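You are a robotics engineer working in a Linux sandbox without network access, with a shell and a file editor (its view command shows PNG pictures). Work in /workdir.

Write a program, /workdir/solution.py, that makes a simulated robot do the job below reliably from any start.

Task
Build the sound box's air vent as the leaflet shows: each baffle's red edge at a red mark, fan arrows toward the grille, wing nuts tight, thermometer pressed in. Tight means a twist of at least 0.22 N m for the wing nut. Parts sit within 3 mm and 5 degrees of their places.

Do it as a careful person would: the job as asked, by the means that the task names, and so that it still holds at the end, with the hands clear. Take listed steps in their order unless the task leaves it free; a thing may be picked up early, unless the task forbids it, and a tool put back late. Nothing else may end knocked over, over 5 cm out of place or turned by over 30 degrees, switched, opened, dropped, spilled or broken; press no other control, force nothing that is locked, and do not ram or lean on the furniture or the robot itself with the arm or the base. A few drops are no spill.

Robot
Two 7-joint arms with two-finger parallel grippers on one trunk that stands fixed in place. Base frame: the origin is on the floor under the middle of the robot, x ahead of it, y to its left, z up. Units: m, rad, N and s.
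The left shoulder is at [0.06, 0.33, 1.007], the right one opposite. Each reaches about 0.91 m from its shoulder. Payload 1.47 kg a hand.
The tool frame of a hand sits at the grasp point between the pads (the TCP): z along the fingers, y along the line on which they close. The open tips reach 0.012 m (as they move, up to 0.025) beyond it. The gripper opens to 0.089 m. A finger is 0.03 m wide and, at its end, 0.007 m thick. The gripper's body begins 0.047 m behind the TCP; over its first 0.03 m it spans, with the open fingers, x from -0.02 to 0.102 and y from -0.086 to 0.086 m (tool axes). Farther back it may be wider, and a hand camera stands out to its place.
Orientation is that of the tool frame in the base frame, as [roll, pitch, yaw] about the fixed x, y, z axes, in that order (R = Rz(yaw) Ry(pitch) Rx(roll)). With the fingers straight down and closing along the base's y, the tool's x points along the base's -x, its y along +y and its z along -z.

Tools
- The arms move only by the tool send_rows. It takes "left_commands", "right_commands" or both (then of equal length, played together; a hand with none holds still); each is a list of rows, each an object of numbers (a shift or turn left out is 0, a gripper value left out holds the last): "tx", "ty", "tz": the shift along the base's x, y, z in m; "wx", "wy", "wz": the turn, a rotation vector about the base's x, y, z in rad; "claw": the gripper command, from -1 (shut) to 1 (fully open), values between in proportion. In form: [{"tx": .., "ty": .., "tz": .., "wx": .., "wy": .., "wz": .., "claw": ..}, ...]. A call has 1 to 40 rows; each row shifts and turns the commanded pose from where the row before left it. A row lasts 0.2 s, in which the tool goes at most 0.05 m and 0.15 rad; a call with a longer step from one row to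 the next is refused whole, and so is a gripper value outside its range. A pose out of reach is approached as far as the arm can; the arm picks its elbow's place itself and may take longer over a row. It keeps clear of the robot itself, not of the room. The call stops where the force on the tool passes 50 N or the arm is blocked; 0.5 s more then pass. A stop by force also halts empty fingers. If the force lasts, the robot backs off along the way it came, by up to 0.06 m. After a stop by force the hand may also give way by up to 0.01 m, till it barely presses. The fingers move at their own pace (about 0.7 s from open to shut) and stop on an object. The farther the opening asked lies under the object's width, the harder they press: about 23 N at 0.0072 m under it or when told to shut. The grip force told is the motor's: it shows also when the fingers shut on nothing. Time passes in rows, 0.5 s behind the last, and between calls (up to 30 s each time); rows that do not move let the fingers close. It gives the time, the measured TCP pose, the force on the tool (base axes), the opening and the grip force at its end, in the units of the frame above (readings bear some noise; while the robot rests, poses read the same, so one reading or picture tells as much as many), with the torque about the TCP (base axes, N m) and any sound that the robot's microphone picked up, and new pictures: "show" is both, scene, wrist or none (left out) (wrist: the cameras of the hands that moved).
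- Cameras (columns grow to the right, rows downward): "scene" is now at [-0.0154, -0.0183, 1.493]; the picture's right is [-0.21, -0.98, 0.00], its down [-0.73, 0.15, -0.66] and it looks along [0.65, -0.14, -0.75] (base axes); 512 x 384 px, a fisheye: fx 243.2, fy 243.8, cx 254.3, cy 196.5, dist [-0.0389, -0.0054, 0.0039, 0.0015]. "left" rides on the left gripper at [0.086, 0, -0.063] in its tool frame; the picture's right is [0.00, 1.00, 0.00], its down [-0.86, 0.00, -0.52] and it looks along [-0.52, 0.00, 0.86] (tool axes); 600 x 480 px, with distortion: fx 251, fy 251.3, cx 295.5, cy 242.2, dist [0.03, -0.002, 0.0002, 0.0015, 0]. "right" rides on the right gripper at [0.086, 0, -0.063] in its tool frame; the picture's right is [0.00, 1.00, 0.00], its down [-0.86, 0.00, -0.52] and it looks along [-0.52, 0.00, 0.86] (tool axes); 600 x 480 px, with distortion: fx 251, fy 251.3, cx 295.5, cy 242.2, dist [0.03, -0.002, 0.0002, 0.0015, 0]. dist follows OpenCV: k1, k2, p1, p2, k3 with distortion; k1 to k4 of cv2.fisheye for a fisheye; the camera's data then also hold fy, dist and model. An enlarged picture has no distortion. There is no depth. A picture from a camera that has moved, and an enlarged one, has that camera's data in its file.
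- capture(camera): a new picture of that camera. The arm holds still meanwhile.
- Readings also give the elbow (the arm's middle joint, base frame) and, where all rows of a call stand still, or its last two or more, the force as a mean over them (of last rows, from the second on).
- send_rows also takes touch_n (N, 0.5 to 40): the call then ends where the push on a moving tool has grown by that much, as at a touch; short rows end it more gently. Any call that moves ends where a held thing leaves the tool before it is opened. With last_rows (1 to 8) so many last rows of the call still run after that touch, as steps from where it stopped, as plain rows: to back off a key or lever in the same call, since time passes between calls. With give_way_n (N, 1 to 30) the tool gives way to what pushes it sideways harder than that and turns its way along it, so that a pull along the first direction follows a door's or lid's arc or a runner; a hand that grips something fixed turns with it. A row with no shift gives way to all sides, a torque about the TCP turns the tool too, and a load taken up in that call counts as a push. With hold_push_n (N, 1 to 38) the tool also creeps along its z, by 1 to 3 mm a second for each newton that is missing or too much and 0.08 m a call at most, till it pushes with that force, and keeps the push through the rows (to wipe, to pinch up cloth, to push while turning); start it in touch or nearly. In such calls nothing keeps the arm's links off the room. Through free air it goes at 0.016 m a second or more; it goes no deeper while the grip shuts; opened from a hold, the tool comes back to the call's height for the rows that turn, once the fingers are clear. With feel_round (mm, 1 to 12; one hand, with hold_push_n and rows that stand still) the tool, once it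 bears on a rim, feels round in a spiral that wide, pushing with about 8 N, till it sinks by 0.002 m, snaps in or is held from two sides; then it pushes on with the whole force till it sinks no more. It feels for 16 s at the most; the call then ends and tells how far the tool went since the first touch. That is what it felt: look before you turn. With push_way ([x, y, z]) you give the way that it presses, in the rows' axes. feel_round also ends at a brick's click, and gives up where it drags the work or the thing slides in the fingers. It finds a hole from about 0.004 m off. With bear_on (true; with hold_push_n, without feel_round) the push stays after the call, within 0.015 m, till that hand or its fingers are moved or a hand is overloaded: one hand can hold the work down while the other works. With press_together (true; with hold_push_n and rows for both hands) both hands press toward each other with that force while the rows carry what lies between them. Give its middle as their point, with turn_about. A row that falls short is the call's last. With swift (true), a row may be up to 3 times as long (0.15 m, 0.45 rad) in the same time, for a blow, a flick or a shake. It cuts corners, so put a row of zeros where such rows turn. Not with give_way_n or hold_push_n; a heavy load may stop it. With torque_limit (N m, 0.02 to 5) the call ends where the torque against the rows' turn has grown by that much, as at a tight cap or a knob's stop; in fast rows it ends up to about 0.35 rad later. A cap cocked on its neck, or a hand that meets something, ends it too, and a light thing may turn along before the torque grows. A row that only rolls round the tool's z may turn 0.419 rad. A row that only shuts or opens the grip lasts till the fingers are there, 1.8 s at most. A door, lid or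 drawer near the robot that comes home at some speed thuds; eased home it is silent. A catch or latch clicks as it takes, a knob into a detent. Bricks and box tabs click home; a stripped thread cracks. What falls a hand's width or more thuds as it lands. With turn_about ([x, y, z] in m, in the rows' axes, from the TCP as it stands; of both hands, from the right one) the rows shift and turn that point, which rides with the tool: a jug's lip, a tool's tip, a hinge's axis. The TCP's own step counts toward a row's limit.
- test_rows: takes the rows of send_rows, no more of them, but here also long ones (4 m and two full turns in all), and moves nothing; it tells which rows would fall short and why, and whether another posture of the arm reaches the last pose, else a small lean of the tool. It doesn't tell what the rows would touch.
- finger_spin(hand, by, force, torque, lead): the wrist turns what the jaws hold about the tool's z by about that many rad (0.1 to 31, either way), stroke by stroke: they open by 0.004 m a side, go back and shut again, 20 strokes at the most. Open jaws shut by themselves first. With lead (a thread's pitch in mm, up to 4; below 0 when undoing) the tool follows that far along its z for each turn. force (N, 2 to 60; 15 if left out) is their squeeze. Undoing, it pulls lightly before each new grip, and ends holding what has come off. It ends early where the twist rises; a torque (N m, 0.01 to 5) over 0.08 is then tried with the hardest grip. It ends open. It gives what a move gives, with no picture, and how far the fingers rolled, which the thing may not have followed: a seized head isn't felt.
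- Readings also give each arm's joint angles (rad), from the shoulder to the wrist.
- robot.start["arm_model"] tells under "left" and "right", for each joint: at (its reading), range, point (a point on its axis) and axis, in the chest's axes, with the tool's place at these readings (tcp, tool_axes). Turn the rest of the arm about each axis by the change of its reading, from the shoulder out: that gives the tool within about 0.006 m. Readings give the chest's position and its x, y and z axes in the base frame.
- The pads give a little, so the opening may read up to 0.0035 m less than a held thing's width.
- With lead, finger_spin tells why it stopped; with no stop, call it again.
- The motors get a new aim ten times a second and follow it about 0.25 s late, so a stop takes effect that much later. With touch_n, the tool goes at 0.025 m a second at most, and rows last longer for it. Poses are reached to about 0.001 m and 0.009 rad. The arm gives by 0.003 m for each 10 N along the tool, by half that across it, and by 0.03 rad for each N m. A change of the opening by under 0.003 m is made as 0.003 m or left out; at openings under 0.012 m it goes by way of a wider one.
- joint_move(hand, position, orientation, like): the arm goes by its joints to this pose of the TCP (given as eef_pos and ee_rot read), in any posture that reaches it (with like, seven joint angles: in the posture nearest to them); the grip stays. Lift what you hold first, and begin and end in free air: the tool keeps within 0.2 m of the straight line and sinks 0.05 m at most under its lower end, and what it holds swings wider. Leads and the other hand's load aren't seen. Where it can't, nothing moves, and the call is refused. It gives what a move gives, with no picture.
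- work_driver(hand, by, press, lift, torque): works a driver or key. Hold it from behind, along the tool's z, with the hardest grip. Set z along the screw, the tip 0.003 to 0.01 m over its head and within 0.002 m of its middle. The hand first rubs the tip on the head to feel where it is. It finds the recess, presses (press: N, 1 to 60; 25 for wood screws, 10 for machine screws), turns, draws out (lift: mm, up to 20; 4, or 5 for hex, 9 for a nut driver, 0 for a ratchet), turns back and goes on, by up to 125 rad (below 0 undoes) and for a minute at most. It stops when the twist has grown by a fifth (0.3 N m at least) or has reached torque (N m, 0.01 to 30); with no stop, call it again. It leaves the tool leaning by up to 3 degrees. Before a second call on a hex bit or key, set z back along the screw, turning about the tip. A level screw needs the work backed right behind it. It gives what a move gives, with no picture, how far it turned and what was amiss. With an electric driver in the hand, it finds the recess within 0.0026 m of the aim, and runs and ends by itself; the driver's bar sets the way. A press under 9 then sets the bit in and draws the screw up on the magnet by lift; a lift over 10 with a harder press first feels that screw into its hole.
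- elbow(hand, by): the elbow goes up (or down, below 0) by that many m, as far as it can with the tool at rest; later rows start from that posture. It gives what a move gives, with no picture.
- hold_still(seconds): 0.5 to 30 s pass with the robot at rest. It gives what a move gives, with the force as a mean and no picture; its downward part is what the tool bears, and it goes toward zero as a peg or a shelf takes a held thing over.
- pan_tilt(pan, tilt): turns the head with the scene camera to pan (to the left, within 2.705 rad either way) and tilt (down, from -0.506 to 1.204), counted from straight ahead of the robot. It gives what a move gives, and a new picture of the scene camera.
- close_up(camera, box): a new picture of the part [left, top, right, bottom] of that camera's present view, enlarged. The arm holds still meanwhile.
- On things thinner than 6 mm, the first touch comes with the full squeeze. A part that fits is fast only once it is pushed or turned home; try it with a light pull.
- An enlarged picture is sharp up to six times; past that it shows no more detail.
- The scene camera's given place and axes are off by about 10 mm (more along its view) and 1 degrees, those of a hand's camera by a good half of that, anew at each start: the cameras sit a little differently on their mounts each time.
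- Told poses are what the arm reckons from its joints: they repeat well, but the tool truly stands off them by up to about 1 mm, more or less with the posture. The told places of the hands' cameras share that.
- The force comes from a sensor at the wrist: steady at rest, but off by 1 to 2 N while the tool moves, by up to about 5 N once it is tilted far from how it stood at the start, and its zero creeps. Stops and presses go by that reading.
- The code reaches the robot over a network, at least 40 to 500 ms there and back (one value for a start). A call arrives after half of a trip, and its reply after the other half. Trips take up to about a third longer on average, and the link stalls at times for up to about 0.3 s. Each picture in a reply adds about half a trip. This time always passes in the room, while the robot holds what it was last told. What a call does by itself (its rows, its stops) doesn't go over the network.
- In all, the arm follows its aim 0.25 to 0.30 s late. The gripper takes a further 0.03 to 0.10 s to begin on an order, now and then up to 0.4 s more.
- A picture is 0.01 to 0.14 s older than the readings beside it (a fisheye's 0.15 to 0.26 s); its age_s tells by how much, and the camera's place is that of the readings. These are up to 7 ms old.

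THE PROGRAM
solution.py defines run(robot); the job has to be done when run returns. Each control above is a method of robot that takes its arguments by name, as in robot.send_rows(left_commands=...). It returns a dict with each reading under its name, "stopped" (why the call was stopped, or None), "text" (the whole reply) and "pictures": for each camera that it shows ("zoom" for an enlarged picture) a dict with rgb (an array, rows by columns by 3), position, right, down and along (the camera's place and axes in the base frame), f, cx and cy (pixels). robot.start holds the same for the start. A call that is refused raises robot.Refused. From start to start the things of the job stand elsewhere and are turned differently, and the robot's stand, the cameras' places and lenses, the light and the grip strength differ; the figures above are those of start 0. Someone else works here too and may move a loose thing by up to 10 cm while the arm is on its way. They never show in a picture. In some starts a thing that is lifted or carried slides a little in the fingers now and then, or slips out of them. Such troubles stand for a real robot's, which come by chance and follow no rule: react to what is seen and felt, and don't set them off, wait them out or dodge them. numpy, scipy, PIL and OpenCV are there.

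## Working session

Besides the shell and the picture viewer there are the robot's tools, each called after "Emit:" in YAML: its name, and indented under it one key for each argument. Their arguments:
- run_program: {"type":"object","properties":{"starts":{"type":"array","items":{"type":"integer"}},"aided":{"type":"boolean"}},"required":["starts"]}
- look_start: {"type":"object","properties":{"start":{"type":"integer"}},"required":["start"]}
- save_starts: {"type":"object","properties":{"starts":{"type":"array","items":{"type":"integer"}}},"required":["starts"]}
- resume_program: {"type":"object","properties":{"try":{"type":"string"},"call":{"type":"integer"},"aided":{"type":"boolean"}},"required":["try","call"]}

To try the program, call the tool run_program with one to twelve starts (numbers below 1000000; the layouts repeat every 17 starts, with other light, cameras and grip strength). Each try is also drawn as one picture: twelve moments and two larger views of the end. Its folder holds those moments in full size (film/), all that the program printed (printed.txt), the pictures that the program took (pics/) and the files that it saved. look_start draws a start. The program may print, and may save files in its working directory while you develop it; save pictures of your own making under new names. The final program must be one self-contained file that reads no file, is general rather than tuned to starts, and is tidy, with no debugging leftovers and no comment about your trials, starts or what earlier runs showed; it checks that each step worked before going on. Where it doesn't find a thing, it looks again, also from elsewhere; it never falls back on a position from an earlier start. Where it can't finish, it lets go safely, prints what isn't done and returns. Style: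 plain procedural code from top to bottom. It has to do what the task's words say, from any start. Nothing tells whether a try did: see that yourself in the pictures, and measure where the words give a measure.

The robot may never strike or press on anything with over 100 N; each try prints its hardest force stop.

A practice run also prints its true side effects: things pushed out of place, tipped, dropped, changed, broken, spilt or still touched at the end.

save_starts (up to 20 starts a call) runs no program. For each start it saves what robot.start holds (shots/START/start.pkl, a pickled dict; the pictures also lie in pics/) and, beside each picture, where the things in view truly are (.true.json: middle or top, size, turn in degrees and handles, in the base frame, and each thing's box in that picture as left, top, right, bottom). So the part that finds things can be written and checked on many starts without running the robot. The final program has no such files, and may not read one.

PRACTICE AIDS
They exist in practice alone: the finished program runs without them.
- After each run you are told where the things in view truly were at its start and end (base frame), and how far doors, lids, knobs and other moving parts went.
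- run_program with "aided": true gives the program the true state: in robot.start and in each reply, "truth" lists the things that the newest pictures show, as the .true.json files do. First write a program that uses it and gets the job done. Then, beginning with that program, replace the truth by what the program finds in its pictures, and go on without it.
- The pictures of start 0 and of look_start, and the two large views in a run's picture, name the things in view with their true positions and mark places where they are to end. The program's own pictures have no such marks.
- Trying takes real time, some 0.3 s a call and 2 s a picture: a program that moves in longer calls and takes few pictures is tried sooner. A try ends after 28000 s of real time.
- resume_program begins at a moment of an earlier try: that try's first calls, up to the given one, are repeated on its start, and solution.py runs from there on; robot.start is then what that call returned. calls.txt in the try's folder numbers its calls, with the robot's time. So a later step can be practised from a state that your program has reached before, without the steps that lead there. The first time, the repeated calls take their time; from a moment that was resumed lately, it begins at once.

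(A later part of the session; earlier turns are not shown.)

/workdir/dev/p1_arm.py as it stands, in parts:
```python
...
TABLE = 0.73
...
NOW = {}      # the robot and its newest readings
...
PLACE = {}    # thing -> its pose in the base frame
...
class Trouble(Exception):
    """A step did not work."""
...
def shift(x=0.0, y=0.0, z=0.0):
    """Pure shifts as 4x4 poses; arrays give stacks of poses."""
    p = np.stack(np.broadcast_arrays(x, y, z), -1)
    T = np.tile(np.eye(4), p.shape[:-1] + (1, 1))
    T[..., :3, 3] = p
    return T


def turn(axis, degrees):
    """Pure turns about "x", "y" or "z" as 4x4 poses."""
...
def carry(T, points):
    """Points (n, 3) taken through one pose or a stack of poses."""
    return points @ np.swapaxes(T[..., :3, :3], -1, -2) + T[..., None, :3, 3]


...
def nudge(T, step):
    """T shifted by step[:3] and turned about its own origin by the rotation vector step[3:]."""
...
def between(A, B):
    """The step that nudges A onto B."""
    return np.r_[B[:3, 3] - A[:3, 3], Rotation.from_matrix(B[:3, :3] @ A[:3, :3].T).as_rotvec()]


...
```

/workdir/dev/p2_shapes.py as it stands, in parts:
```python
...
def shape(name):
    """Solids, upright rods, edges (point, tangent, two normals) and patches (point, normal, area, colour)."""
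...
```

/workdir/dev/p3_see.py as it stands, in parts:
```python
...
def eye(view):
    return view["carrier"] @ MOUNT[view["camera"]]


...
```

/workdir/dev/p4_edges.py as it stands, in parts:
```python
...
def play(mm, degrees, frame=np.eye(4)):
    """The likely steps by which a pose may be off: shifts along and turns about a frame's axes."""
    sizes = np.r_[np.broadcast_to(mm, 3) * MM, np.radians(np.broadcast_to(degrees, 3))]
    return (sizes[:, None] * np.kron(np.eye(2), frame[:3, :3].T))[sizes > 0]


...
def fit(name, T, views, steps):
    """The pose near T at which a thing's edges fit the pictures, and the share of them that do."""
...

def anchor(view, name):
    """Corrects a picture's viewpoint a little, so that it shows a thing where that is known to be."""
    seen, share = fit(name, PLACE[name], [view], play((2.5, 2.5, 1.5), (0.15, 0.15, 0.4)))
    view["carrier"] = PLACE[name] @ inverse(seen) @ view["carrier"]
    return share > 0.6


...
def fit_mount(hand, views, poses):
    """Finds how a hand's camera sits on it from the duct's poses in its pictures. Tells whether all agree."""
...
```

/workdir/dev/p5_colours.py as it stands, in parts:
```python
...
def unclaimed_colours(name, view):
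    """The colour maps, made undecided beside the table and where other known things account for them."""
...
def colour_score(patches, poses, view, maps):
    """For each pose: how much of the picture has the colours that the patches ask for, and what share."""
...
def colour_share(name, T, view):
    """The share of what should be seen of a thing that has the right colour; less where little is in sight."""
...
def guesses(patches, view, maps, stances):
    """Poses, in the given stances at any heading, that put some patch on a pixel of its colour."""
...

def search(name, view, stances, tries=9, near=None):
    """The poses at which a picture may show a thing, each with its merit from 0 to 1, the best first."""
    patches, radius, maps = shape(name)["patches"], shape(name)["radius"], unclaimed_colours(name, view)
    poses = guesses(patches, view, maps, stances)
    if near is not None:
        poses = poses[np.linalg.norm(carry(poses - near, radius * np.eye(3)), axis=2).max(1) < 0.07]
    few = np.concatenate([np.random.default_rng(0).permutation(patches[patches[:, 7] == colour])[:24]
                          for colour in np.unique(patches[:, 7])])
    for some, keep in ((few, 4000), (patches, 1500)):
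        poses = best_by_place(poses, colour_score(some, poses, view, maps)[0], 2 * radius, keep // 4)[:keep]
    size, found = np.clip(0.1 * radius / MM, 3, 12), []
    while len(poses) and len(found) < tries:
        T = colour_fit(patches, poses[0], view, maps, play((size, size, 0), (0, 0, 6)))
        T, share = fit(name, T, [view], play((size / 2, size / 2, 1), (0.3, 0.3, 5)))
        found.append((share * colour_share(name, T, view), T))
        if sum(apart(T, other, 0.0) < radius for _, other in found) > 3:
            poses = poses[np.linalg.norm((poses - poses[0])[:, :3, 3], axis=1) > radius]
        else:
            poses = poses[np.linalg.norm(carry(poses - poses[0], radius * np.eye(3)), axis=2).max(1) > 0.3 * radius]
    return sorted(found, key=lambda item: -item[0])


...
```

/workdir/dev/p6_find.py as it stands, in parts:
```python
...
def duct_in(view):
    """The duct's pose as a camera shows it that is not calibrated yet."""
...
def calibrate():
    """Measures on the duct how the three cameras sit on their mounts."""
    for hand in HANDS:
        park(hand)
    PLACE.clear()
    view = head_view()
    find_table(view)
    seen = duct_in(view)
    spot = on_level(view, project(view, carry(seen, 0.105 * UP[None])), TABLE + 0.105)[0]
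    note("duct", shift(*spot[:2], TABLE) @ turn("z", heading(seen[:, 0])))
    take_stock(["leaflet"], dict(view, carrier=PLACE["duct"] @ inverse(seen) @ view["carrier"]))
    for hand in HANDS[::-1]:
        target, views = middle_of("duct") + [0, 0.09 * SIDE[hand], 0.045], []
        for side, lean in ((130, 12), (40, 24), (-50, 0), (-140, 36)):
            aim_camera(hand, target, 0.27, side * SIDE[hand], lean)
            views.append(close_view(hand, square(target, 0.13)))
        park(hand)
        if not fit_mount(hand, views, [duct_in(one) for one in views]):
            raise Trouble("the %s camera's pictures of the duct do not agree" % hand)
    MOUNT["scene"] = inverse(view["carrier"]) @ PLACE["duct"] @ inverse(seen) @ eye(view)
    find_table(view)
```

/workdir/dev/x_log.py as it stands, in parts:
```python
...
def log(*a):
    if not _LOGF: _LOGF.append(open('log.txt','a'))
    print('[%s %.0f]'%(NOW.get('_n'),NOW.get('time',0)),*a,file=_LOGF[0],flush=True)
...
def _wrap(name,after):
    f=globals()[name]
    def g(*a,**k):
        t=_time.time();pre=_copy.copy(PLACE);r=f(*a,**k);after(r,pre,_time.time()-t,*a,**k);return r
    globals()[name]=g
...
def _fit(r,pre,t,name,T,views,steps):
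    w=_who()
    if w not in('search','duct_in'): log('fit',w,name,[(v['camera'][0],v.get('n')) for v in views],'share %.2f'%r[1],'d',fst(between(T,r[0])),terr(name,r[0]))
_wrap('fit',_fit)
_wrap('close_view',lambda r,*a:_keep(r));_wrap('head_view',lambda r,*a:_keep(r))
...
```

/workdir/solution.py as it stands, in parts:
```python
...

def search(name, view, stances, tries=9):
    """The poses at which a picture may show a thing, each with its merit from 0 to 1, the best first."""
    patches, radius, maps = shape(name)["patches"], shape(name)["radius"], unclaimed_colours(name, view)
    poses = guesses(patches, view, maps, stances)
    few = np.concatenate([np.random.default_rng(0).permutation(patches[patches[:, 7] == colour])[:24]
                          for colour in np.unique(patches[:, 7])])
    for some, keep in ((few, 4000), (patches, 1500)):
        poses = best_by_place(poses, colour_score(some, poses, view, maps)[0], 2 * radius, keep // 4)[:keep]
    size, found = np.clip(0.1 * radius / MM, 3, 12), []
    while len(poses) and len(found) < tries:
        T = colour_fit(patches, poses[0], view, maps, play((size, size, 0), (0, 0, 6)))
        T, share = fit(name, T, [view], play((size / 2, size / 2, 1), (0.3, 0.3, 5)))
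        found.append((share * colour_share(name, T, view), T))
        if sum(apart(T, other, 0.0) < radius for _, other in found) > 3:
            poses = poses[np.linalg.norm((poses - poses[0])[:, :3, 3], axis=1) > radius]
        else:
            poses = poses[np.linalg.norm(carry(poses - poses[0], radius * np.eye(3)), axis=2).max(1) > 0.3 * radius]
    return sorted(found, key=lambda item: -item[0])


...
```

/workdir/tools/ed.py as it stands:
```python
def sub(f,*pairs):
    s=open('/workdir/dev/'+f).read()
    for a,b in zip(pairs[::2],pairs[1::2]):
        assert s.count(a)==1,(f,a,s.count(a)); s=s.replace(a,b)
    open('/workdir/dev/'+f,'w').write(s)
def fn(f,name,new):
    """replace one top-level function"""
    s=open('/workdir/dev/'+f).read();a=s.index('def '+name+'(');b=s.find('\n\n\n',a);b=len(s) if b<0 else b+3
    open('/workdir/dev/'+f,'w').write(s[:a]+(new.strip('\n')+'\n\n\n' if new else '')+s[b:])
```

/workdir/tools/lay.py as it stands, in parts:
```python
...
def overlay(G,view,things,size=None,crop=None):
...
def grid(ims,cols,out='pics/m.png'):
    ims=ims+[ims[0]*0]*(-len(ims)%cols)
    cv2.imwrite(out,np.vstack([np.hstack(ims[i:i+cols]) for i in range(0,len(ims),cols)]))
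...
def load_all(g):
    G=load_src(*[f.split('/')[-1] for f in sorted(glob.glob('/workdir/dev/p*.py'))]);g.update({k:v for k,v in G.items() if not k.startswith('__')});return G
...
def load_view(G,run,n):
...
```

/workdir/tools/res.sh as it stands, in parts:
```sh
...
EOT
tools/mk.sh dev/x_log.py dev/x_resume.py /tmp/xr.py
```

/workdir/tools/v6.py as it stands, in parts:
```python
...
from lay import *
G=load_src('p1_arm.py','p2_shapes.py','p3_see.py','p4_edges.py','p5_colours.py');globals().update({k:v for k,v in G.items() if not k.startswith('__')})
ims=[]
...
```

```bash
cd /workdir && export OMP_NUM_THREADS=1 && ls runs/014_start2/views runs/014_start3/views && grep -v '  \. ' runs/014_start2/log.txt | head -20; grep -v '  \. ' runs/014_start3/log.txt | head -20
```

```text
runs/014_start2/views:
011.pkl
015.pkl
018.pkl
021.pkl
024.pkl

runs/014_start3/views:
011.pkl
015.pkl
018.pkl
021.pkl
024.pkl
[11 13] SEARCH duct ['0.88', '0.68', '0.25'] (617.0 -34.6 732.8 | 0.9 -0.1 76.0) ERR(-27.1 1.1 2.8 yaw -0 tilt 1/0) 4.1s
[11 13] fit find_duct duct [('s', 11)] share 0.95 d (-1.3 0.0 0.9 | -0.1 0.3 -0.1) ERR(-28.2 1.2 3.7 yaw -0 tilt 1/0)
[11 13] fit find_duct duct [('s', 11)] share 0.95 d (-0.0 -0.0 0.0 | -0.0 0.0 -0.0) ERR(-28.2 1.2 3.7 yaw -0 tilt 1/0)
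[11 13] fit find_duct duct [('s', 11)] share 0.95 d (0.0 -0.0 -0.0 | 0.0 -0.0 -0.0) ERR(-28.2 1.2 3.7 yaw -0 tilt 1/0)
[11 13] fit find_duct duct [('s', 11)] share 0.82 d (-1.9 -0.0 1.4 | -0.2 0.4 -0.3) ERR(-28.3 1.2 3.9 yaw -0 tilt 1/0)
[11 13] fit find_duct duct [('s', 11)] share 0.83 d (-0.1 -0.0 0.0 | -0.0 0.0 -0.0) ERR(-28.4 1.2 3.9 yaw -0 tilt 1/0)
[11 13] fit find_duct duct [('s', 11)] share 0.83 d (-0.0 -0.0 0.0 | -0.0 0.0 -0.0) ERR(-28.4 1.2 3.9 yaw -0 tilt 1/0)
[11 13] fit find_duct duct [('s', 11)] share 0.40 d (-24.3 2.2 17.4 | 1.3 2.0 0.8) ERR(79.9 -7.1 -2.2 yaw 1 tilt 2/0)
[11 13] fit find_duct duct [('s', 11)] share 0.40 d (-0.0 -0.3 -0.7 | -0.1 0.3 -0.1) ERR(80.2 -7.3 -2.9 yaw 1 tilt 3/0)
[11 13] fit find_duct duct [('s', 11)] share 0.40 d (0.3 -0.2 -0.4 | -0.0 0.0 -0.1) ERR(80.6 -7.4 -3.3 yaw 1 tilt 3/0)
[11 13] fit find_duct duct [('s', 11)] share 0.32 d (-9.8 3.5 47.5 | -0.9 1.1 0.2) ERR(28.0 -11.3 48.4 yaw -1 tilt 1/0)
[11 13] fit find_duct duct [('s', 11)] share 0.36 d (10.8 -5.0 -12.4 | -0.3 0.4 -0.3) ERR(39.3 -16.0 36.0 yaw -2 tilt 2/0)
[11 13] fit find_duct duct [('s', 11)] share 0.36 d (-0.2 -0.1 0.1 | 0.0 0.0 0.0) ERR(39.1 -16.2 36.1 yaw -2 tilt 2/0)
[11 13] SEARCH leaflet ['0.69', '0.20', '0.16'] (850.6 49.8 868.0 | 60.0 0.1 -98.8)  0.5s
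[11 13] fit follow leaflet [('s', 11)] share 0.97 d (0.1 -0.0 0.0 | 0.0 -0.0 0.1) 
[11 13] fit follow leaflet [('s', 11)] share 0.97 d (0.0 -0.0 0.0 | 0.0 -0.0 0.0) 
[11 13] FOLLOW leaflet True colour 0.71
[27 46] fit fit_mount duct [('l', 15)] share 0.62 d (21.4 -12.8 -4.7 | -0.2 0.5 -0.1) ERR(-1.8 -11.8 -4.7 yaw -0 tilt 1/0)
[27 46] fit fit_mount duct [('l', 18)] share 0.98 d (16.4 1.4 14.2 | 0.1 0.5 -0.1) ERR(-6.8 2.0 14.2 yaw -0 tilt 0/0)
[27 46] fit fit_mount duct [('l', 21)] share 0.61 d (19.9 -2.9 -5.6 | 0.3 0.2 -0.0) ERR(-3.7 -2.4 -5.6 yaw -0 tilt 0/0)
[11 14] SEARCH duct ['0.66', '0.58', '0.57'] (576.7 -166.2 747.3 | 1.3 -0.3 108.9) ERR(-21.9 -22.1 17.3 yaw 1 tilt 1/0) 1.6s
[11 14] fit find_duct duct [('s', 11)] share 0.98 d (15.7 -6.3 -14.7 | -0.8 -1.1 -0.8) ERR(-7.3 -27.6 2.6 yaw 0 tilt 1/0)
[11 14] fit find_duct duct [('s', 11)] share 0.97 d (0.1 -0.0 -0.1 | -0.0 -0.0 -0.0) ERR(-7.2 -27.6 2.5 yaw 0 tilt 1/0)
[11 14] fit find_duct duct [('s', 11)] share 0.97 d (-0.0 -0.0 0.0 | -0.0 -0.0 -0.0) ERR(-7.2 -27.6 2.5 yaw 0 tilt 1/0)
[11 14] fit find_duct duct [('s', 11)] share 0.97 d (-24.3 11.1 20.7 | -1.4 1.4 -0.6) ERR(-7.1 -27.6 2.4 yaw 0 tilt 1/0)
[11 14] fit find_duct duct [('s', 11)] share 0.97 d (-0.1 0.0 0.1 | 0.0 0.0 0.0) ERR(-7.2 -27.6 2.5 yaw 0 tilt 1/0)
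[11 14] fit find_duct duct [('s', 11)] share 0.97 d (-0.0 0.0 0.0 | -0.0 0.0 0.0) ERR(-7.2 -27.6 2.5 yaw 0 tilt 1/0)
[11 14] fit find_duct duct [('s', 11)] share 0.86 d (-19.0 -2.5 19.9 | -0.9 1.5 -0.3) ERR(-6.5 -27.6 1.9 yaw -0 tilt 1/0)
[11 14] fit find_duct duct [('s', 11)] share 0.86 d (-0.1 0.0 0.1 | 0.0 0.0 0.0) ERR(-6.6 -27.6 2.0 yaw -0 tilt 1/0)
[11 14] fit find_duct duct [('s', 11)] share 0.86 d (-0.0 0.0 0.0 | -0.0 0.0 -0.0) ERR(-6.6 -27.6 2.0 yaw -0 tilt 1/0)
[11 14] fit find_duct duct [('s', 11)] share 0.72 d (6.6 -2.1 -4.5 | 0.7 -0.8 0.3) ERR(21.5 -43.2 -22.7 yaw 1 tilt 2/0)
[11 14] fit find_duct duct [('s', 11)] share 0.72 d (0.6 0.0 -0.5 | 0.0 -0.1 0.0) ERR(22.1 -43.2 -23.3 yaw 1 tilt 2/0)
[11 14] fit find_duct duct [('s', 11)] share 0.72 d (-0.4 -0.2 0.5 | -0.1 -0.0 -0.1) ERR(21.7 -43.3 -22.8 yaw 1 tilt 2/0)
[11 14] SEARCH leaflet ['0.65', '0.65', '0.16'] (854.5 -84.4 867.5 | 60.1 0.1 -99.2)  1.0s
[11 14] fit follow leaflet [('s', 11)] share 0.91 d (0.0 -0.0 0.0 | 0.0 -0.0 0.1) 
[11 14] fit follow leaflet [('s', 11)] share 0.91 d (-0.0 -0.0 0.0 | 0.0 -0.0 0.0) 
[11 14] FOLLOW leaflet True colour 0.72
[27 54] fit fit_mount duct [('l', 15)] share 0.81 d (10.5 3.7 1.2 | -0.6 0.1 -0.5) ERR(6.1 -23.1 1.1 yaw -0 tilt 1/0)
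[27 54] fit fit_mount duct [('l', 18)] share 0.83 d (6.4 8.2 -2.5 | 0.1 0.6 -0.3) ERR(2.4 -19.4 -2.5 yaw -0 tilt 1/0)
[27 54] fit fit_mount duct [('l', 21)] share 0.82 d (11.2 13.1 -1.6 | 0.5 -0.2 -0.1) ERR(6.5 -14.9 -1.6 yaw -0 tilt 1/0)
```

```bash
cd /workdir && export OMP_NUM_THREADS=1 && python3 - <<'E'
import sys;sys.path.insert(0,'tools')
from ed import *
sub('p5_colours.py','''def search(name, view, stances, tries=9, near=None):
    """The poses at which a picture may show a thing, each with its merit from 0 to 1, the best first."""
    patches, radius, maps = shape(name)["patches"], shape(name)["radius"], unclaimed_colours(name, view)
    poses = guesses(patches, view, maps, stances)
    if near is not None:
        poses = poses[np.linalg.norm(carry(poses - near, radius * np.eye(3)), axis=2).max(1) < 0.07]
''','''def scattered(T, steps, count):
    return np.r_[T[None], nudge(T, np.random.default_rng(count).normal(size=(count, len(steps))) @ steps)]


def search(name, view, stances, tries=9, near=None):
    """The poses at which a picture may show a thing, each with its merit from 0 to 1, the best first."""
    patches, radius, maps = shape(name)["patches"], shape(name)["radius"], unclaimed_colours(name, view)
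    if near is None:
        poses = guesses(patches, view, maps, stances)
    else:
        poses = scattered(near, play((22, 22, 8), (0.4, 0.4, 1.2)), 20000)
''')
E
cat > tools/cal.py <<'E'
import sys,time;sys.path.insert(0,'tools')
from lay import *
G=load_all(globals());rng=np.random.default_rng(1)
for r in sys.argv[1:]:
    N=sorted(int(f[-7:-4]) for f in glob.glob(f'runs/{r}/views/*'))
    for ns in (N[1:5],N[5:9]):
      for k in range(2):
        if len(ns)<4: continue
        V=[load_view(G,r,n) for n in ns];t=time.time()
        if k: PLACE['duct']=nudge(PLACE['duct'],rng.normal(size=3)@play((18,18,0),(0,0,1)))
        try: P=[duct_in(v) for v in V]
        except Trouble as e: print(r,e);continue
        print(r,fit_mount(V[0]['camera'],V,P),PLACE['duct'][:2,3].round(4),[round(float(fit('duct',PLACE['duct'],[v],play(.2,.03))[1]),2) for v in V],'%.1f'%(time.time()-t),flush=True)
E
python3 tools/cal.py 014_start{0,2,3,4,6,7}
```

```text
014_start0 True [ 0.6938 -0.1403] [0.98, 0.97, 1.0, 0.98] 4.8
014_start0 the left camera does not show the duct
014_start2 the left camera does not show the duct
014_start2 the left camera does not show the duct
014_start3 True [ 0.6   -0.144] [1.0, 1.0, 0.99, 0.97] 3.2
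014_start3 True [ 0.6   -0.144] [1.0, 1.0, 0.99, 0.97] 3.3
014_start4 True [0.5981 0.0081] [1.0, 0.98, 1.0, 0.98] 2.6
014_start4 True [0.5981 0.0081] [1.0, 0.98, 1.0, 0.98] 2.8
014_start4 True [0.5984 0.009 ] [1.0, 0.99, 1.0, 0.98] 4.8
014_start4 True [0.5984 0.009 ] [1.0, 0.99, 1.0, 0.98] 4.4
014_start6 True [ 0.705  -0.0092] [1.0, 1.0, 0.99, 0.98] 3.6
014_start6 True [ 0.705  -0.0092] [1.0, 1.0, 0.99, 0.98] 3.4
014_start6 the right camera does not show the duct
014_start6 the right camera does not show the duct
014_start7 the left camera does not show the duct
014_start7 the left camera does not show the duct
014_start7 the right camera does not show the duct
014_start7 True [ 0.6198 -0.1356] [1.0, 0.98, 0.99, 0.98] 4.6
```

```bash
cd /workdir && export OMP_NUM_THREADS=1 && cat > /tmp/a.py <<'E'
import sys,time;sys.path.insert(0,'tools')
from lay import *
G=load_all(globals());ims=[]
for r in ('014_start2','014_start7'):
    N=sorted(int(f[-7:-4]) for f in glob.glob(f'runs/{r}/views/*'))
    for n in N[1:5]:
        v=load_view(G,r,n)
        t=[t for t in NOW['truth'] if t['name']=='plywood duct'][0];D=shift(*t['centre'][:2],TABLE)@turn('z',t['yaw']+180)
        F=search('duct',v,None,4,PLACE['duct'])
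        maps=unclaimed_colours('duct',v);P=shape('duct')['patches']
        T=D
        for size in (1,.7,.3): T,sh=fit('duct',T,[v],size*play((5,5,7),1.5,eye(v)))
        print(r,n,'true',round(sh,2),round(colour_share('duct',T,v),2),colour_score(P,T[None],v,maps)[0].round(3),(between(PLACE['duct'],T)*[1e3,1e3,1e3,57,57,57]).round(0))
        for m,U in F: print('   ',round(m,2),colour_score(P,U[None],v,maps)[0].round(3),(between(T,U)*[1e3,1e3,1e3,57,57,57]).round(0))
        ims.append(overlay(G,v,[('duct',F[0][1])],480))
grid(ims,4)
E
python3 /tmp/a.py
```

```text
014_start2 15 true 1.0 0.91 [0.019] [21. -0. 17. -1.  0. -0.]
    0.25 [0.002] [-87.  62. -27.   1.  -1.   0.]
    0.24 [0.003] [-87.  64. -22.   0.  -1.   0.]
    0.13 [0.019] [ 76.  33. -10.   1.  -1. -25.]
    0.1 [0.025] [ 48.  -3. -30.   0.   0. -12.]
014_start2 18 true 0.99 0.92 [0.033] [16.  1. 14.  0.  1. -0.]
    0.42 [0.031] [  7.   4. -12.   0.  -0.   0.]
    0.2 [0.019] [25. 54. -2. -0. -1.  0.]
    0.15 [0.038] [ 70.  24. -28.  -0.  -1.  -0.]
    0.02 [-0.01] [-94.  48. -20.  -0.  -1.   0.]
014_start2 21 true 1.0 0.92 [0.018] [22.  1. 16.  0. -0. -0.]
    0.52 [0.019] [  2.   5. -12.  -0.  -1.  -0.]
    0.37 [0.008] [-92.  68. -11.  -0.   0.   0.]
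    0.29 [0.009] [22. 90. -9. -1. -0.  0.]
014_start2 24 true 0.71 0.92 [0.043] [26. -3.  5. -1. -3. -0.]
    0.37 [0.034] [18. 42. -9.  1.  3.  0.]
    0.19 [0.046] [ 45.   9. -30.   1.   4.   0.]
    0.14 [0.031] [  2.  26.  11.   1.   4. -10.]
014_start7 15 true 0.99 0.91 [0.03] [ -2. -30.  -5.   0.   1.  -1.]
    0.87 [0.03] [ 1. -0. -1. -0. -1. -0.]
014_start7 18 true 0.99 0.91 [0.038] [  2. -19.  -9.   1.  -0.  -1.]
    0.87 [0.039] [ 0.  0. -1.  0. -0.  0.]
014_start7 21 true 1.0 0.92 [0.02] [ 11. -19.  -4.   0.  -1.  -1.]
    0.52 [0.019] [-2.  3. -7.  0.  1.  0.]
014_start7 24 true 0.97 0.93 [0.038] [ 10. -32.   2.  -1.  -0.  -2.]
    0.11 [0.04] [ 49.  -4. -10.   1.   0. -22.]
```

View /workdir/pics/m.png

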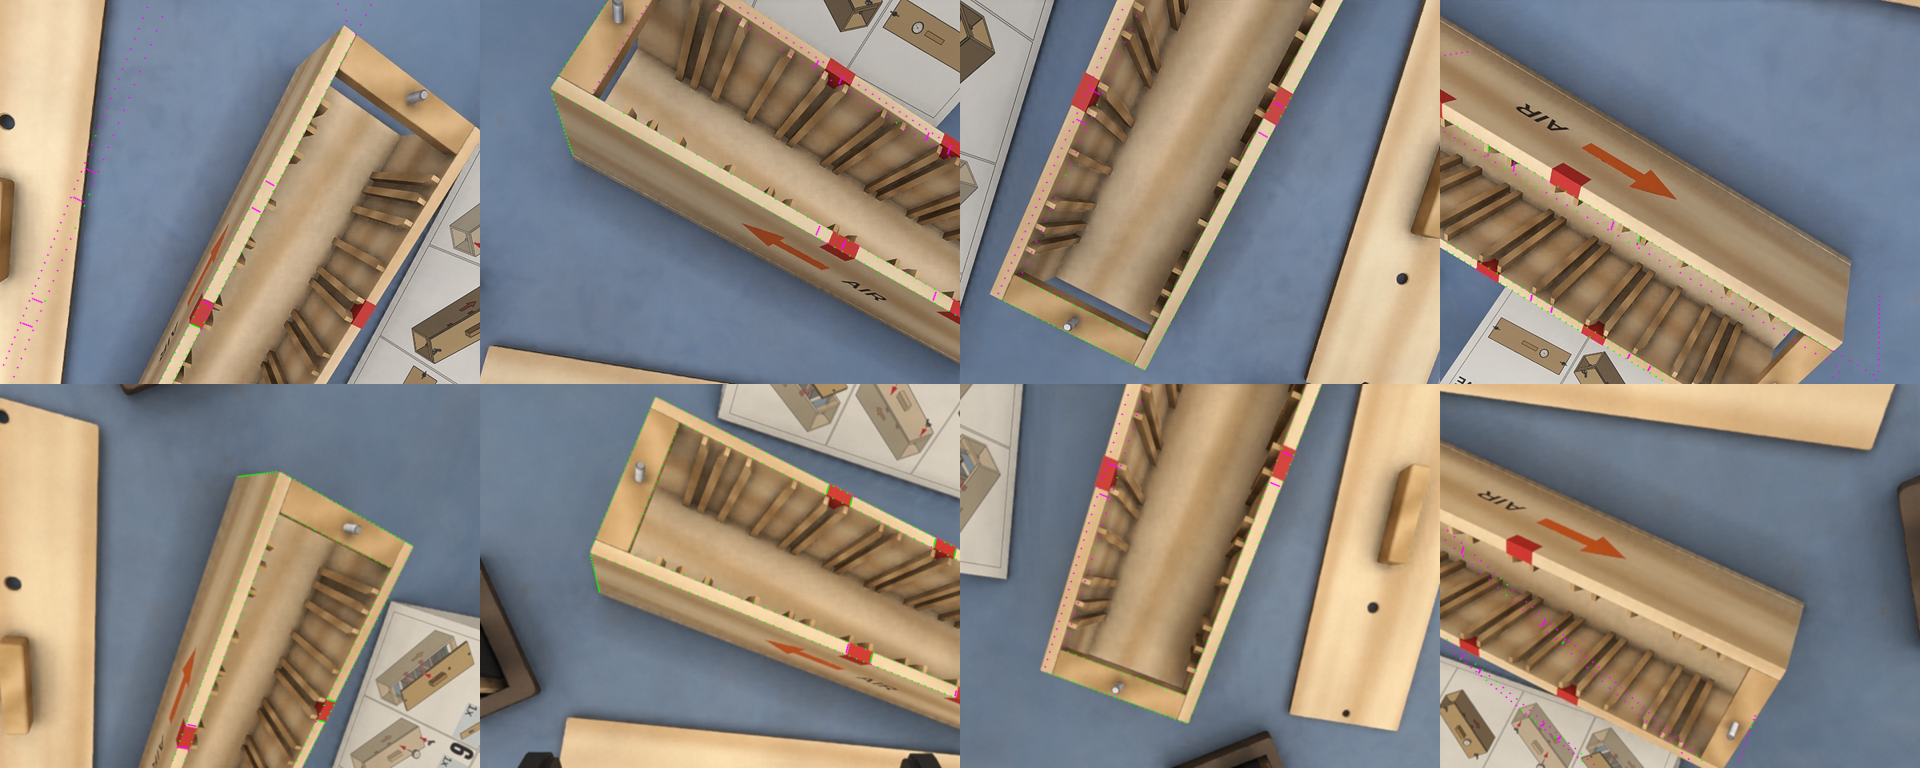

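```bash
cd /workdir && export OMP_NUM_THREADS=1 && cat > /tmp/a.py <<'E'
import sys,time;sys.path.insert(0,'tools')
from lay import *
G=load_all(globals());ims=[];rng=np.random.default_rng(3)
for r in ('014_start0','014_start2','014_start3','014_start6','014_start7'):
    N=sorted(int(f[-7:-4]) for f in glob.glob(f'runs/{r}/views/*'))
    for n in N[1:9]:
        v=load_view(G,r,n)
        t=[t for t in NOW['truth'] if t['name']=='plywood duct'][0];D=shift(*t['centre'][:2],TABLE)@turn('z',t['yaw']+180)
        steps=play((20,20,10),(.8,.8,1.5));out=[];t=time.time()
        for T in scattered(PLACE['duct'],steps,11):
            for size in (.7,.5,.3,.15): T,sh=fit('duct',T,[v],size*steps)
            out.append('%.2f'%sh)
        print(r,n,*out,'%.1fs'%(time.time()-t),flush=True)
E
python3 /tmp/a.py
```

```text
014_start0 15 0.98 0.69 0.32 0.38 0.98 0.95 0.33 0.32 0.36 0.38 0.37 0.98 2.9s
014_start0 18 0.95 0.65 0.43 0.95 0.96 0.95 0.43 0.65 0.48 0.95 0.95 0.95 3.4s
014_start0 21 1.00 0.83 1.00 1.00 1.00 1.00 1.00 0.82 1.00 1.00 1.00 1.00 2.8s
014_start0 24 0.75 0.98 0.40 0.38 0.98 0.98 0.39 0.98 0.40 0.39 0.41 0.98 3.1s
014_start2 15 1.00 1.00 1.00 1.00 0.70 0.39 0.70 1.00 1.00 1.00 1.00 1.00 3.0s
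014_start2 18 0.99 0.99 0.99 0.60 0.98 0.43 0.99 0.99 0.76 0.99 0.99 0.99 3.1s
014_start2 21 1.00 0.62 1.00 1.00 0.67 0.42 0.68 0.68 0.67 1.00 1.00 0.68 2.8s
014_start2 24 0.98 0.98 0.98 0.67 0.60 0.98 0.61 0.98 0.73 0.76 0.76 0.67 2.8s
014_start3 15 1.00 1.00 1.00 1.00 1.00 0.78 0.81 1.00 0.67 0.81 0.78 1.00 2.9s
014_start3 18 1.00 1.00 1.00 1.00 1.00 1.00 1.00 1.00 0.93 1.00 0.67 1.00 3.2s
014_start3 21 0.99 0.99 0.80 0.82 0.99 0.66 0.82 0.99 0.71 0.99 0.99 0.99 2.8s
014_start3 24 0.97 0.97 0.97 0.65 0.77 0.77 0.77 0.97 0.67 0.77 0.65 0.77 3.9s
014_start6 15 1.00 0.81 1.00 1.00 0.70 1.00 1.00 0.82 0.83 1.00 1.00 1.00 2.7s
014_start6 18 1.00 0.63 1.00 1.00 1.00 1.00 1.00 0.62 1.00 1.00 1.00 1.00 3.1s
014_start6 21 0.99 0.70 0.99 0.98 0.66 0.99 0.98 0.66 0.99 0.99 0.99 0.79 2.6s
014_start6 24 0.98 0.65 0.98 0.98 0.68 0.98 0.98 0.72 0.98 0.98 0.98 0.98 3.5s
014_start6 31 0.99 0.74 0.99 0.99 0.99 0.99 0.99 0.99 0.99 0.99 0.99 0.99 3.8s
014_start6 34 0.99 0.74 0.67 0.99 0.66 0.99 0.66 0.60 0.68 0.99 0.99 0.59 3.9s
014_start6 37 1.00 1.00 1.00 1.00 0.66 0.99 0.68 0.82 1.00 1.00 1.00 1.00 3.1s
014_start6 40 0.98 0.98 0.98 0.98 0.98 0.98 0.59 0.98 0.70 0.77 0.68 0.98 3.1s
014_start7 15 0.99 0.57 0.99 0.99 0.99 0.85 0.99 0.51 0.99 0.99 0.99 0.99 2.8s
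014_start7 18 0.99 0.99 0.99 0.99 0.99 0.99 0.99 0.62 0.99 0.99 0.99 0.99 3.1s
014_start7 21 1.00 1.00 1.00 1.00 1.00 1.00 1.00 1.00 1.00 1.00 1.00 1.00 2.6s
014_start7 24 0.97 0.56 0.72 0.72 0.72 0.97 0.72 0.61 0.97 0.97 0.97 0.71 3.1s
014_start7 30 0.99 0.99 0.99 0.99 0.99 0.87 0.99 0.99 0.87 0.99 0.99 0.99 3.2s
014_start7 33 0.98 0.98 0.78 0.98 0.98 0.98 0.98 0.98 0.98 0.98 0.65 0.98 4.0s
014_start7 36 0.99 0.79 0.99 0.99 0.99 0.99 0.99 0.99 0.87 0.99 0.98 0.99 3.1s
014_start7 39 0.98 0.74 0.98 0.74 0.98 0.98 0.98 0.74 0.98 0.98 0.84 0.98 3.7s
```

```bash
cd /workdir && export OMP_NUM_THREADS=1 && python3 - <<'E'
import sys;sys.path.insert(0,'tools')
from ed import *
sub('p5_colours.py','''def scattered(T, steps, count):
    return np.r_[T[None], nudge(T, np.random.default_rng(count).normal(size=(count, len(steps))) @ steps)]


def search(name, view, stances, tries=9, near=None):''','def search(name, view, stances, tries=9):','''    if near is None:
        poses = guesses(patches, view, maps, stances)
    else:
        poses = scattered(near, play((22, 22, 8), (0.4, 0.4, 1.2)), 20000)
''','''    poses = guesses(patches, view, maps, stances)
''')
sub('p4_edges.py','''def anchor(view, name):''','''def fit_widely(name, T, views, steps, starts=24):
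    """Like fit, for a pose that may be far off: from several starts, narrowing down from each."""
    best = T, 0.0
    for pose in [T, *nudge(T, np.random.default_rng(0).normal(size=(starts, len(steps))) @ steps)]:
        for size in (0.7, 0.5, 0.3, 0.15):
            pose, share = fit(name, pose, views, size * steps)
        if share > best[1]:
            best = pose, share
        if share > 0.94:
            break
    return best


def anchor(view, name):''')
fn('p6_find.py','duct_in','''
def find_duct(view):
    """The duct's pose as the head's camera shows it before it is calibrated."""
    found = []
    for _, T in search("duct", view, shift(z=TABLE + np.array([0.0, -0.015, 0.015])), 6):
        T, share = fit_widely("duct", T, [view], play((7, 7, 30), 2.0, eye(view)), 2)
        found.append((share * colour_share("duct", T, view), T))
    merit, T = max(found, key=lambda item: item[0], default=(0.0, None))
    if merit < 0.55:
        raise Trouble("the duct is not in sight")
    return T
''')
sub('p6_find.py','seen = duct_in(view)','seen = find_duct(view)','''        if not fit_mount(hand, views, [duct_in(one) for one in views]):''','''        poses = [fit_widely("duct", PLACE["duct"], [one], play((20, 20, 10), (0.8, 0.8, 1.5)))[0] for one in views]
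        if not fit_mount(hand, views, poses):''')
sub('x_log.py',"('search','duct_in')","('search','fit_widely')","_wrap('fit',_fit)","_wrap('fit',_fit);_wrap('fit_widely',lambda r,pre,t,name,T,views,*a:_fit(r,pre,t,name,T,views,0) or log('  widely %.1fs'%t))")
E
python3 tools/cal.py 014_start{0,2,3,7}; awk '/STEP 9/,0' runs/014_start6/log.txt | cut -c1-210 | head -70
```

```text
[339 630] STEP 9 screw_on_nut (-187,) real 586 cpu 58
[339 630] PLAN wing nut 2 right to duct cost 0.7 grasp (-0.0 -0.0 36.5 | 180.0 0.0 180.0) 0.2s
[340 633]   . joint l  (597.3 435.5 1012.6 | 164.0 -0.1 17.1) F [0.2, -0.6, 1.4] M [0.14, 0.06, -0.02] w 27.5 g 0.0  
[341 636]   . joint l  (299.2 600.1 1059.8 | 179.8 20.2 115.1) F [0.1, -0.6, 1.7] M [0.17, 0.08, -0.01] w 27.5 g 0.0  
[342 637]   . hold_ l  (300.2 599.6 1059.9 | -179.9 20.0 115.1) F [0.2, -0.7, 1.6] M [0.16, 0.07, -0.02] w 27.5 g 0.0  
[343 639]   . send_ l  (300.2 599.5 1059.9 | -179.9 20.0 115.1) F [0.3, -0.4, 1.6] M [0.13, 0.09, -0.03] w 88.8 g 0.0  
[344 640]   . send_ r  (300.1 -599.9 1060.0 | -179.9 20.1 -114.8) F [-0.1, -0.7, 0.0] M [0.09, -0.03, 0.0] w 19.7 g 0.1  
[345 643]   . joint r  (701.8 -319.1 887.5 | -179.8 0.0 -5.0) F [0.1, -0.7, 0.4] M [0.09, 0.01, -0.01] w 19.7 g 0.0  
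[346 645]   . hold_ r  (701.8 -319.1 887.5 | -179.8 0.0 -5.0) F [0.1, -0.6, 0.3] M [0.08, 0.01, -0.01] w 19.7 g 0.0  
[347 645] fit follow wing nut 2 [('r', 347)] share 0.97 d (0.7 0.0 -0.0 | -0.0 0.0 -0.1) ERR(-0.3 -0.7 0.6 yaw 0 tilt 0/0)
[347 645] fit follow wing nut 2 [('r', 347)] share 0.97 d (-0.0 -0.0 -0.0 | -0.0 -0.0 -0.0) ERR(-0.3 -0.7 0.6 yaw 0 tilt 0/0)
[347 645] FOLLOW wing nut 2 True colour 1.00
[348 648]   . send_ r {'touch_n': 6} (702.7 -317.9 871.4 | -179.8 0.0 -5.0) F [0.3, -0.5, 0.1] M [0.06, 0.06, -0.01] w 19.7 g 0.0  
[349 652]   . send_ r {'touch_n': 4} (702.5 -318.0 827.1 | -179.8 0.0 -5.0) F [0.1, -0.6, 0.0] M [0.1, 0.02, 0.0] w 19.7 g 0.1  
[350 653]   . send_ r  (702.6 -318.0 827.2 | -179.8 0.0 -5.0) F [0.0, -0.5, 0.1] M [0.07, 0.0, 0.0] w 3.2 g 25.1  
[351 655]   . send_ r  (702.4 -317.9 857.2 | -179.8 0.0 -5.0) F [0.1, -0.6, -0.1] M [0.08, 0.01, -0.02] w 3.2 g 25.1  
[352 657]   . joint r  (702.4 -318.9 916.5 | -179.8 0.1 -5.0) F [0.1, -0.8, -0.6] M [0.11, 0.02, -0.01] w 3.2 g 25.3  
[353 659]   . joint r  (718.3 -202.9 917.6 | 179.6 -0.1 -80.2) F [-0.2, -0.8, 0.0] M [0.11, -0.03, -0.01] w 3.2 g 25.2  
[354 661]   . hold_ r  (718.4 -202.9 917.7 | 179.6 0.0 -80.1) F [0.1, -0.7, 0.0] M [0.1, 0.01, -0.01] w 3.2 g 25.5  
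[355 662]   . send_ r  (718.5 -201.9 917.5 | 179.6 0.0 -79.1) F [0.1, -0.7, -0.2] M [0.1, 0.01, -0.01] w 3.2 g 25.6  
[356 662] fit follow duct [('r', 356)] share 1.00 d (0.2 -1.1 0.0 | 0.0 -0.0 0.6) ERR(-0.6 -0.8 0.0 yaw 0 tilt 0/0)
[356 662] fit follow duct [('r', 356)] share 1.00 d (0.0 0.0 0.0 | 0.0 -0.0 0.0) ERR(-0.7 -0.9 0.0 yaw 0 tilt 0/0)
[356 662] FOLLOW duct True colour 1.00
[358 666]   . send_ r  (717.7 -202.0 917.8 | 179.7 -0.2 101.2) F [0.0, -0.8, -0.1] M [0.13, 0.0, 0.0] w 3.2 g 26.1  
[359 666] fit sight_stud stud [('r', 357), ('r', 359)] share 1.00 d (-1.4 0.9 -0.3 | 0.0 0.0 0.0) 
[360 669]   . send_ r {'touch_n': 4} (722.1 -202.0 890.7 | 179.7 -0.2 101.0) F [0.4, -0.6, 0.0] M [0.1, 0.05, -0.01] w 3.2 g 25.6  
[361 672]   . send_ r {'touch_n': 3} (722.6 -201.7 886.9 | 179.7 -0.2 101.0) F [-0.1, -0.6, 0.8] M [0.09, 0.0, -0.01] w 3.2 g 25.6 STOP stopped in row 8 (right hand): the force on the tool changed by as much as
[362 673]   . send_ r  (722.1 -201.8 891.7 | 179.6 -0.2 101.0) F [0.1, -0.6, -0.1] M [0.1, 0.01, -0.01] w 3.2 g 24.9  
[363 674]   . send_ r {'touch_n': 4} (718.3 -202.7 890.7 | 179.7 -0.2 101.0) F [0.1, -0.4, -0.3] M [0.07, 0.01, -0.02] w 3.2 g 24.8  
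[364 676]   . send_ r {'touch_n': 3} (717.9 -203.0 886.4 | 179.7 -0.2 101.0) F [0.2, -0.9, -0.8] M [0.07, 0.04, -0.01] w 3.2 g 25.9 STOP stopped in row 6 (right hand): the force on the tool changed by as much a
[365 678]   . send_ r  (719.0 -202.7 893.9 | 179.3 -0.2 101.0) F [0.4, -0.3, 1.5] M [0.05, 0.04, -0.01] w 3.2 g 25.1  
[366 679]   . send_ r {'touch_n': 4} (717.9 -203.0 891.3 | 179.1 -0.1 101.5) F [0.2, -0.6, -0.1] M [0.08, 0.03, 0.0] w 3.2 g 26.1  
[367 681]   . send_ r {'touch_n': 3} (717.8 -203.1 886.6 | 179.2 -0.1 101.5) F [-0.4, -0.7, 0.2] M [0.08, 0.04, 0.0] w 3.2 g 25.1 STOP stopped in row 6 (right hand): the force on the tool changed by as much as 
[368 682]   . send_ r  (717.9 -203.1 890.0 | 179.1 -0.1 101.5) F [0.1, -1.2, -0.6] M [0.15, 0.01, 0.0] w 3.2 g 25.4  
[369 683]   . send_ r {'touch_n': 4} (718.0 -201.5 891.2 | 179.6 -0.2 101.0) F [0.0, -0.1, 0.1] M [0.01, 0.0, 0.0] w 3.2 g 25.4  
[370 686]   . send_ r {'touch_n': 3} (717.9 -202.2 886.9 | 179.6 -0.3 101.0) F [0.3, -0.7, 0.3] M [0.12, 0.05, 0.0] w 3.2 g 25.1 STOP stopped in row 6 (right hand): the force on the tool changed by as much as w
[371 687]   . send_ r  (717.9 -201.8 889.8 | 179.6 -0.2 101.0) F [0.0, -0.7, -0.1] M [0.1, 0.0, -0.01] w 3.2 g 24.8  
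[372 690]   . send_ r {'touch_n': 4} (719.0 -202.9 891.2 | 179.6 -0.3 101.0) F [0.1, -0.4, 0.1] M [0.06, 0.02, 0.0] w 3.2 g 25.5  
[373 692]   . send_ r {'touch_n': 3} (717.7 -203.1 886.7 | 179.7 0.2 101.0) F [-0.2, 0.0, 0.5] M [0.05, 0.04, 0.0] w 3.2 g 25.3 STOP stopped in row 6 (right hand): the force on the tool changed by as much as wa
[374 694]   . send_ r  (717.5 -203.4 889.6 | 179.6 0.2 101.0) F [0.3, -0.8, 0.1] M [0.12, 0.06, -0.01] w 3.2 g 25.5  
[375 696]   . send_ r {'touch_n': 4} (719.9 -203.1 891.4 | 179.5 -0.3 101.0) F [0.3, -0.5, -0.1] M [0.08, 0.04, -0.01] w 3.2 g 25.6  
[376 698]   . send_ r {'touch_n': 3} (720.1 -202.9 887.2 | 179.5 -0.2 101.0) F [0.2, -0.8, 0.6] M [0.12, 0.02, 0.0] w 3.2 g 25.6 STOP stopped in row 8 (right hand): the force on the tool changed by as much as w
[377 699]   . send_ r  (720.0 -203.1 891.3 | 179.5 -0.3 101.0) F [0.3, -0.4, 0.1] M [0.06, 0.04, -0.01] w 3.2 g 25.5  
[378 700]   . send_ r {'touch_n': 4} (716.1 -203.1 890.6 | 179.5 -0.3 101.5) F [0.2, -0.7, 0.1] M [0.11, 0.03, -0.01] w 3.2 g 25.1  
[379 702]   . send_ r {'touch_n': 3} (716.1 -203.4 886.6 | 179.6 -0.3 101.5) F [-0.1, -0.7, -0.1] M [0.1, 0.06, -0.01] w 3.2 g 24.9 STOP stopped in row 5 (right hand): the force on the tool changed by as much a
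[380 704]   . send_ r  (716.4 -203.2 889.7 | 179.5 -0.2 101.5) F [0.0, -0.9, 0.0] M [0.13, 0.0, -0.01] w 3.2 g 25.6  
[381 706]   . send_ r {'touch_n': 4} (718.0 -199.3 891.3 | 179.5 -0.2 101.0) F [-0.2, -1.0, 0.0] M [0.14, -0.02, 0.0] w 3.2 g 25.6  
[382 709]   . send_ r {'touch_n': 3} (717.6 -199.5 887.3 | 179.5 -0.3 101.0) F [-0.1, -0.3, 0.8] M [0.07, -0.03, 0.0] w 3.2 g 25.3 STOP stopped in row 8 (right hand): the force on the tool changed by as much as
[383 710]   . send_ r  (717.4 -199.7 891.5 | 179.5 -0.2 101.0) F [0.0, -0.5, 0.0] M [0.08, 0.0, -0.01] w 3.2 g 25.5  
[384 712]   . send_ r {'touch_n': 4} (718.8 -205.7 890.6 | 179.6 0.2 101.0) F [-0.1, -0.7, 0.1] M [0.1, -0.01, -0.01] w 3.2 g 25.3  
[385 714]   . send_ r {'touch_n': 3} (718.7 -205.3 887.1 | 179.7 0.2 101.0) F [0.0, -0.4, 0.5] M [0.06, -0.01, 0.0] w 3.2 g 25.3 STOP stopped in row 7 (right hand): the force on the tool changed by as much as w
[386 715]   . send_ r  (718.9 -205.3 891.3 | 179.6 0.2 101.0) F [0.0, -0.6, -0.4] M [0.08, 0.0, -0.01] w 3.2 g 25.3  
[387 716]   . send_ r {'touch_n': 4} (717.2 -199.5 891.0 | 179.6 -0.3 101.5) F [0.1, -0.6, -0.2] M [0.09, 0.01, -0.01] w 3.2 g 25.8  
[388 719]   . send_ r {'touch_n': 3} (717.5 -199.6 887.2 | 179.6 -0.3 101.5) F [0.1, -0.4, 0.7] M [0.07, -0.03, 0.0] w 3.2 g 25.8 STOP stopped in row 8 (right hand): the force on the tool changed by as much as 
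[389 720]   . send_ r  (717.2 -199.5 891.2 | 179.5 -0.3 101.5) F [0.0, -0.5, 0.1] M [0.07, 0.0, -0.02] w 3.2 g 25.3  
[390 722]   . send_ r {'touch_n': 4} (718.5 -206.5 891.0 | 179.1 -0.1 101.0) F [0.0, -0.5, 0.1] M [0.09, 0.0, -0.01] w 3.2 g 25.4  
[391 724]   . send_ r {'touch_n': 3} (718.9 -206.4 887.1 | 179.1 -0.1 101.0) F [-0.2, -0.4, 0.9] M [0.06, -0.01, -0.01] w 3.2 g 24.7 STOP stopped in row 7 (right hand): the force on the tool changed by as much 
[391 724] TROUBLE the wing nut does not find its stud
[392 726]   . send_ r  (718.1 -206.5 917.3 | 179.1 -0.1 101.0) F [0.0, -0.6, 0.1] M [0.09, 0.0, -0.01] w 3.2 g 25.7  
[393 727]   . joint r  (718.3 -207.0 976.3 | 179.2 -0.1 101.0) F [0.6, -0.4, 0.1] M [0.06, 0.05, -0.02] w 3.2 g 25.5  
[394 730]   . joint r  (702.4 -318.0 857.4 | -180.0 0.0 -5.0) F [-0.2, -0.8, -0.1] M [0.13, -0.04, -0.01] w 3.2 g 25.7  
[395 732]   . hold_ r  (702.6 -317.7 857.4 | -180.0 0.0 -4.9) F [-0.2, -0.8, 0.2] M [0.13, -0.03, -0.01] w 3.2 g 25.8  
[396 732] fit sight_load wing nut 2 [('r', 396)] share 0.40 d (0.1 -0.0 -0.3 | 0.0 0.1 0.0) ERR(-0.2 -0.7 -0.5 yaw 0 tilt 0/1)
[397 734]   . send_ r {'touch_n': 4} (702.7 -317.6 853.1 | -180.0 0.0 -4.9) F [0.1, -0.4, 0.2] M [0.05, 0.02, -0.02] w 3.2 g 25.4  
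[398 737]   . send_ r {'touch_n': 5} (702.8 -317.3 827.3 | -180.0 -0.1 -4.9) F [-1.4, -0.4, 3.8] M [0.06, 0.02, -0.02] w 3.2 g 25.1  
[398 737] LOWER wing nut 2 -0.2
[399 738]   . send_ r  (702.1 -317.5 824.6 | -180.0 -0.1 -4.9) F [0.2, -0.9, 0.3] M [0.13, 0.04, -0.01] w 12.7 g 0.0  
[400 740]   . send_ r  (702.6 -317.3 864.9 | -180.0 -0.1 -4.9) F [-0.2, -0.3, 0.1] M [0.06, -0.03, -0.01] w 12.7 g 0.1  
[401 743]   . joint r  (300.1 -600.3 1060.2 | 180.0 19.9 -114.9) F [0.0, -0.4, 0.0] M [0.07, -0.02, -0.01] w 12.7 g 0.0  
[402 744]   . hold_ r  (300.1 -600.3 1060.2 | 180.0 19.9 -114.9) F [-0.2, -0.5, 0.4] M [0.06, -0.04, -0.02] w 12.7 g 0.1  Traceback (most recent call last):
  File "/workdir/tools/cal.py", line 11, in <module>
    try: P=[duct_in(v) for v in V]
            ^^^^^^^
NameError: name 'duct_in' is not defined
```

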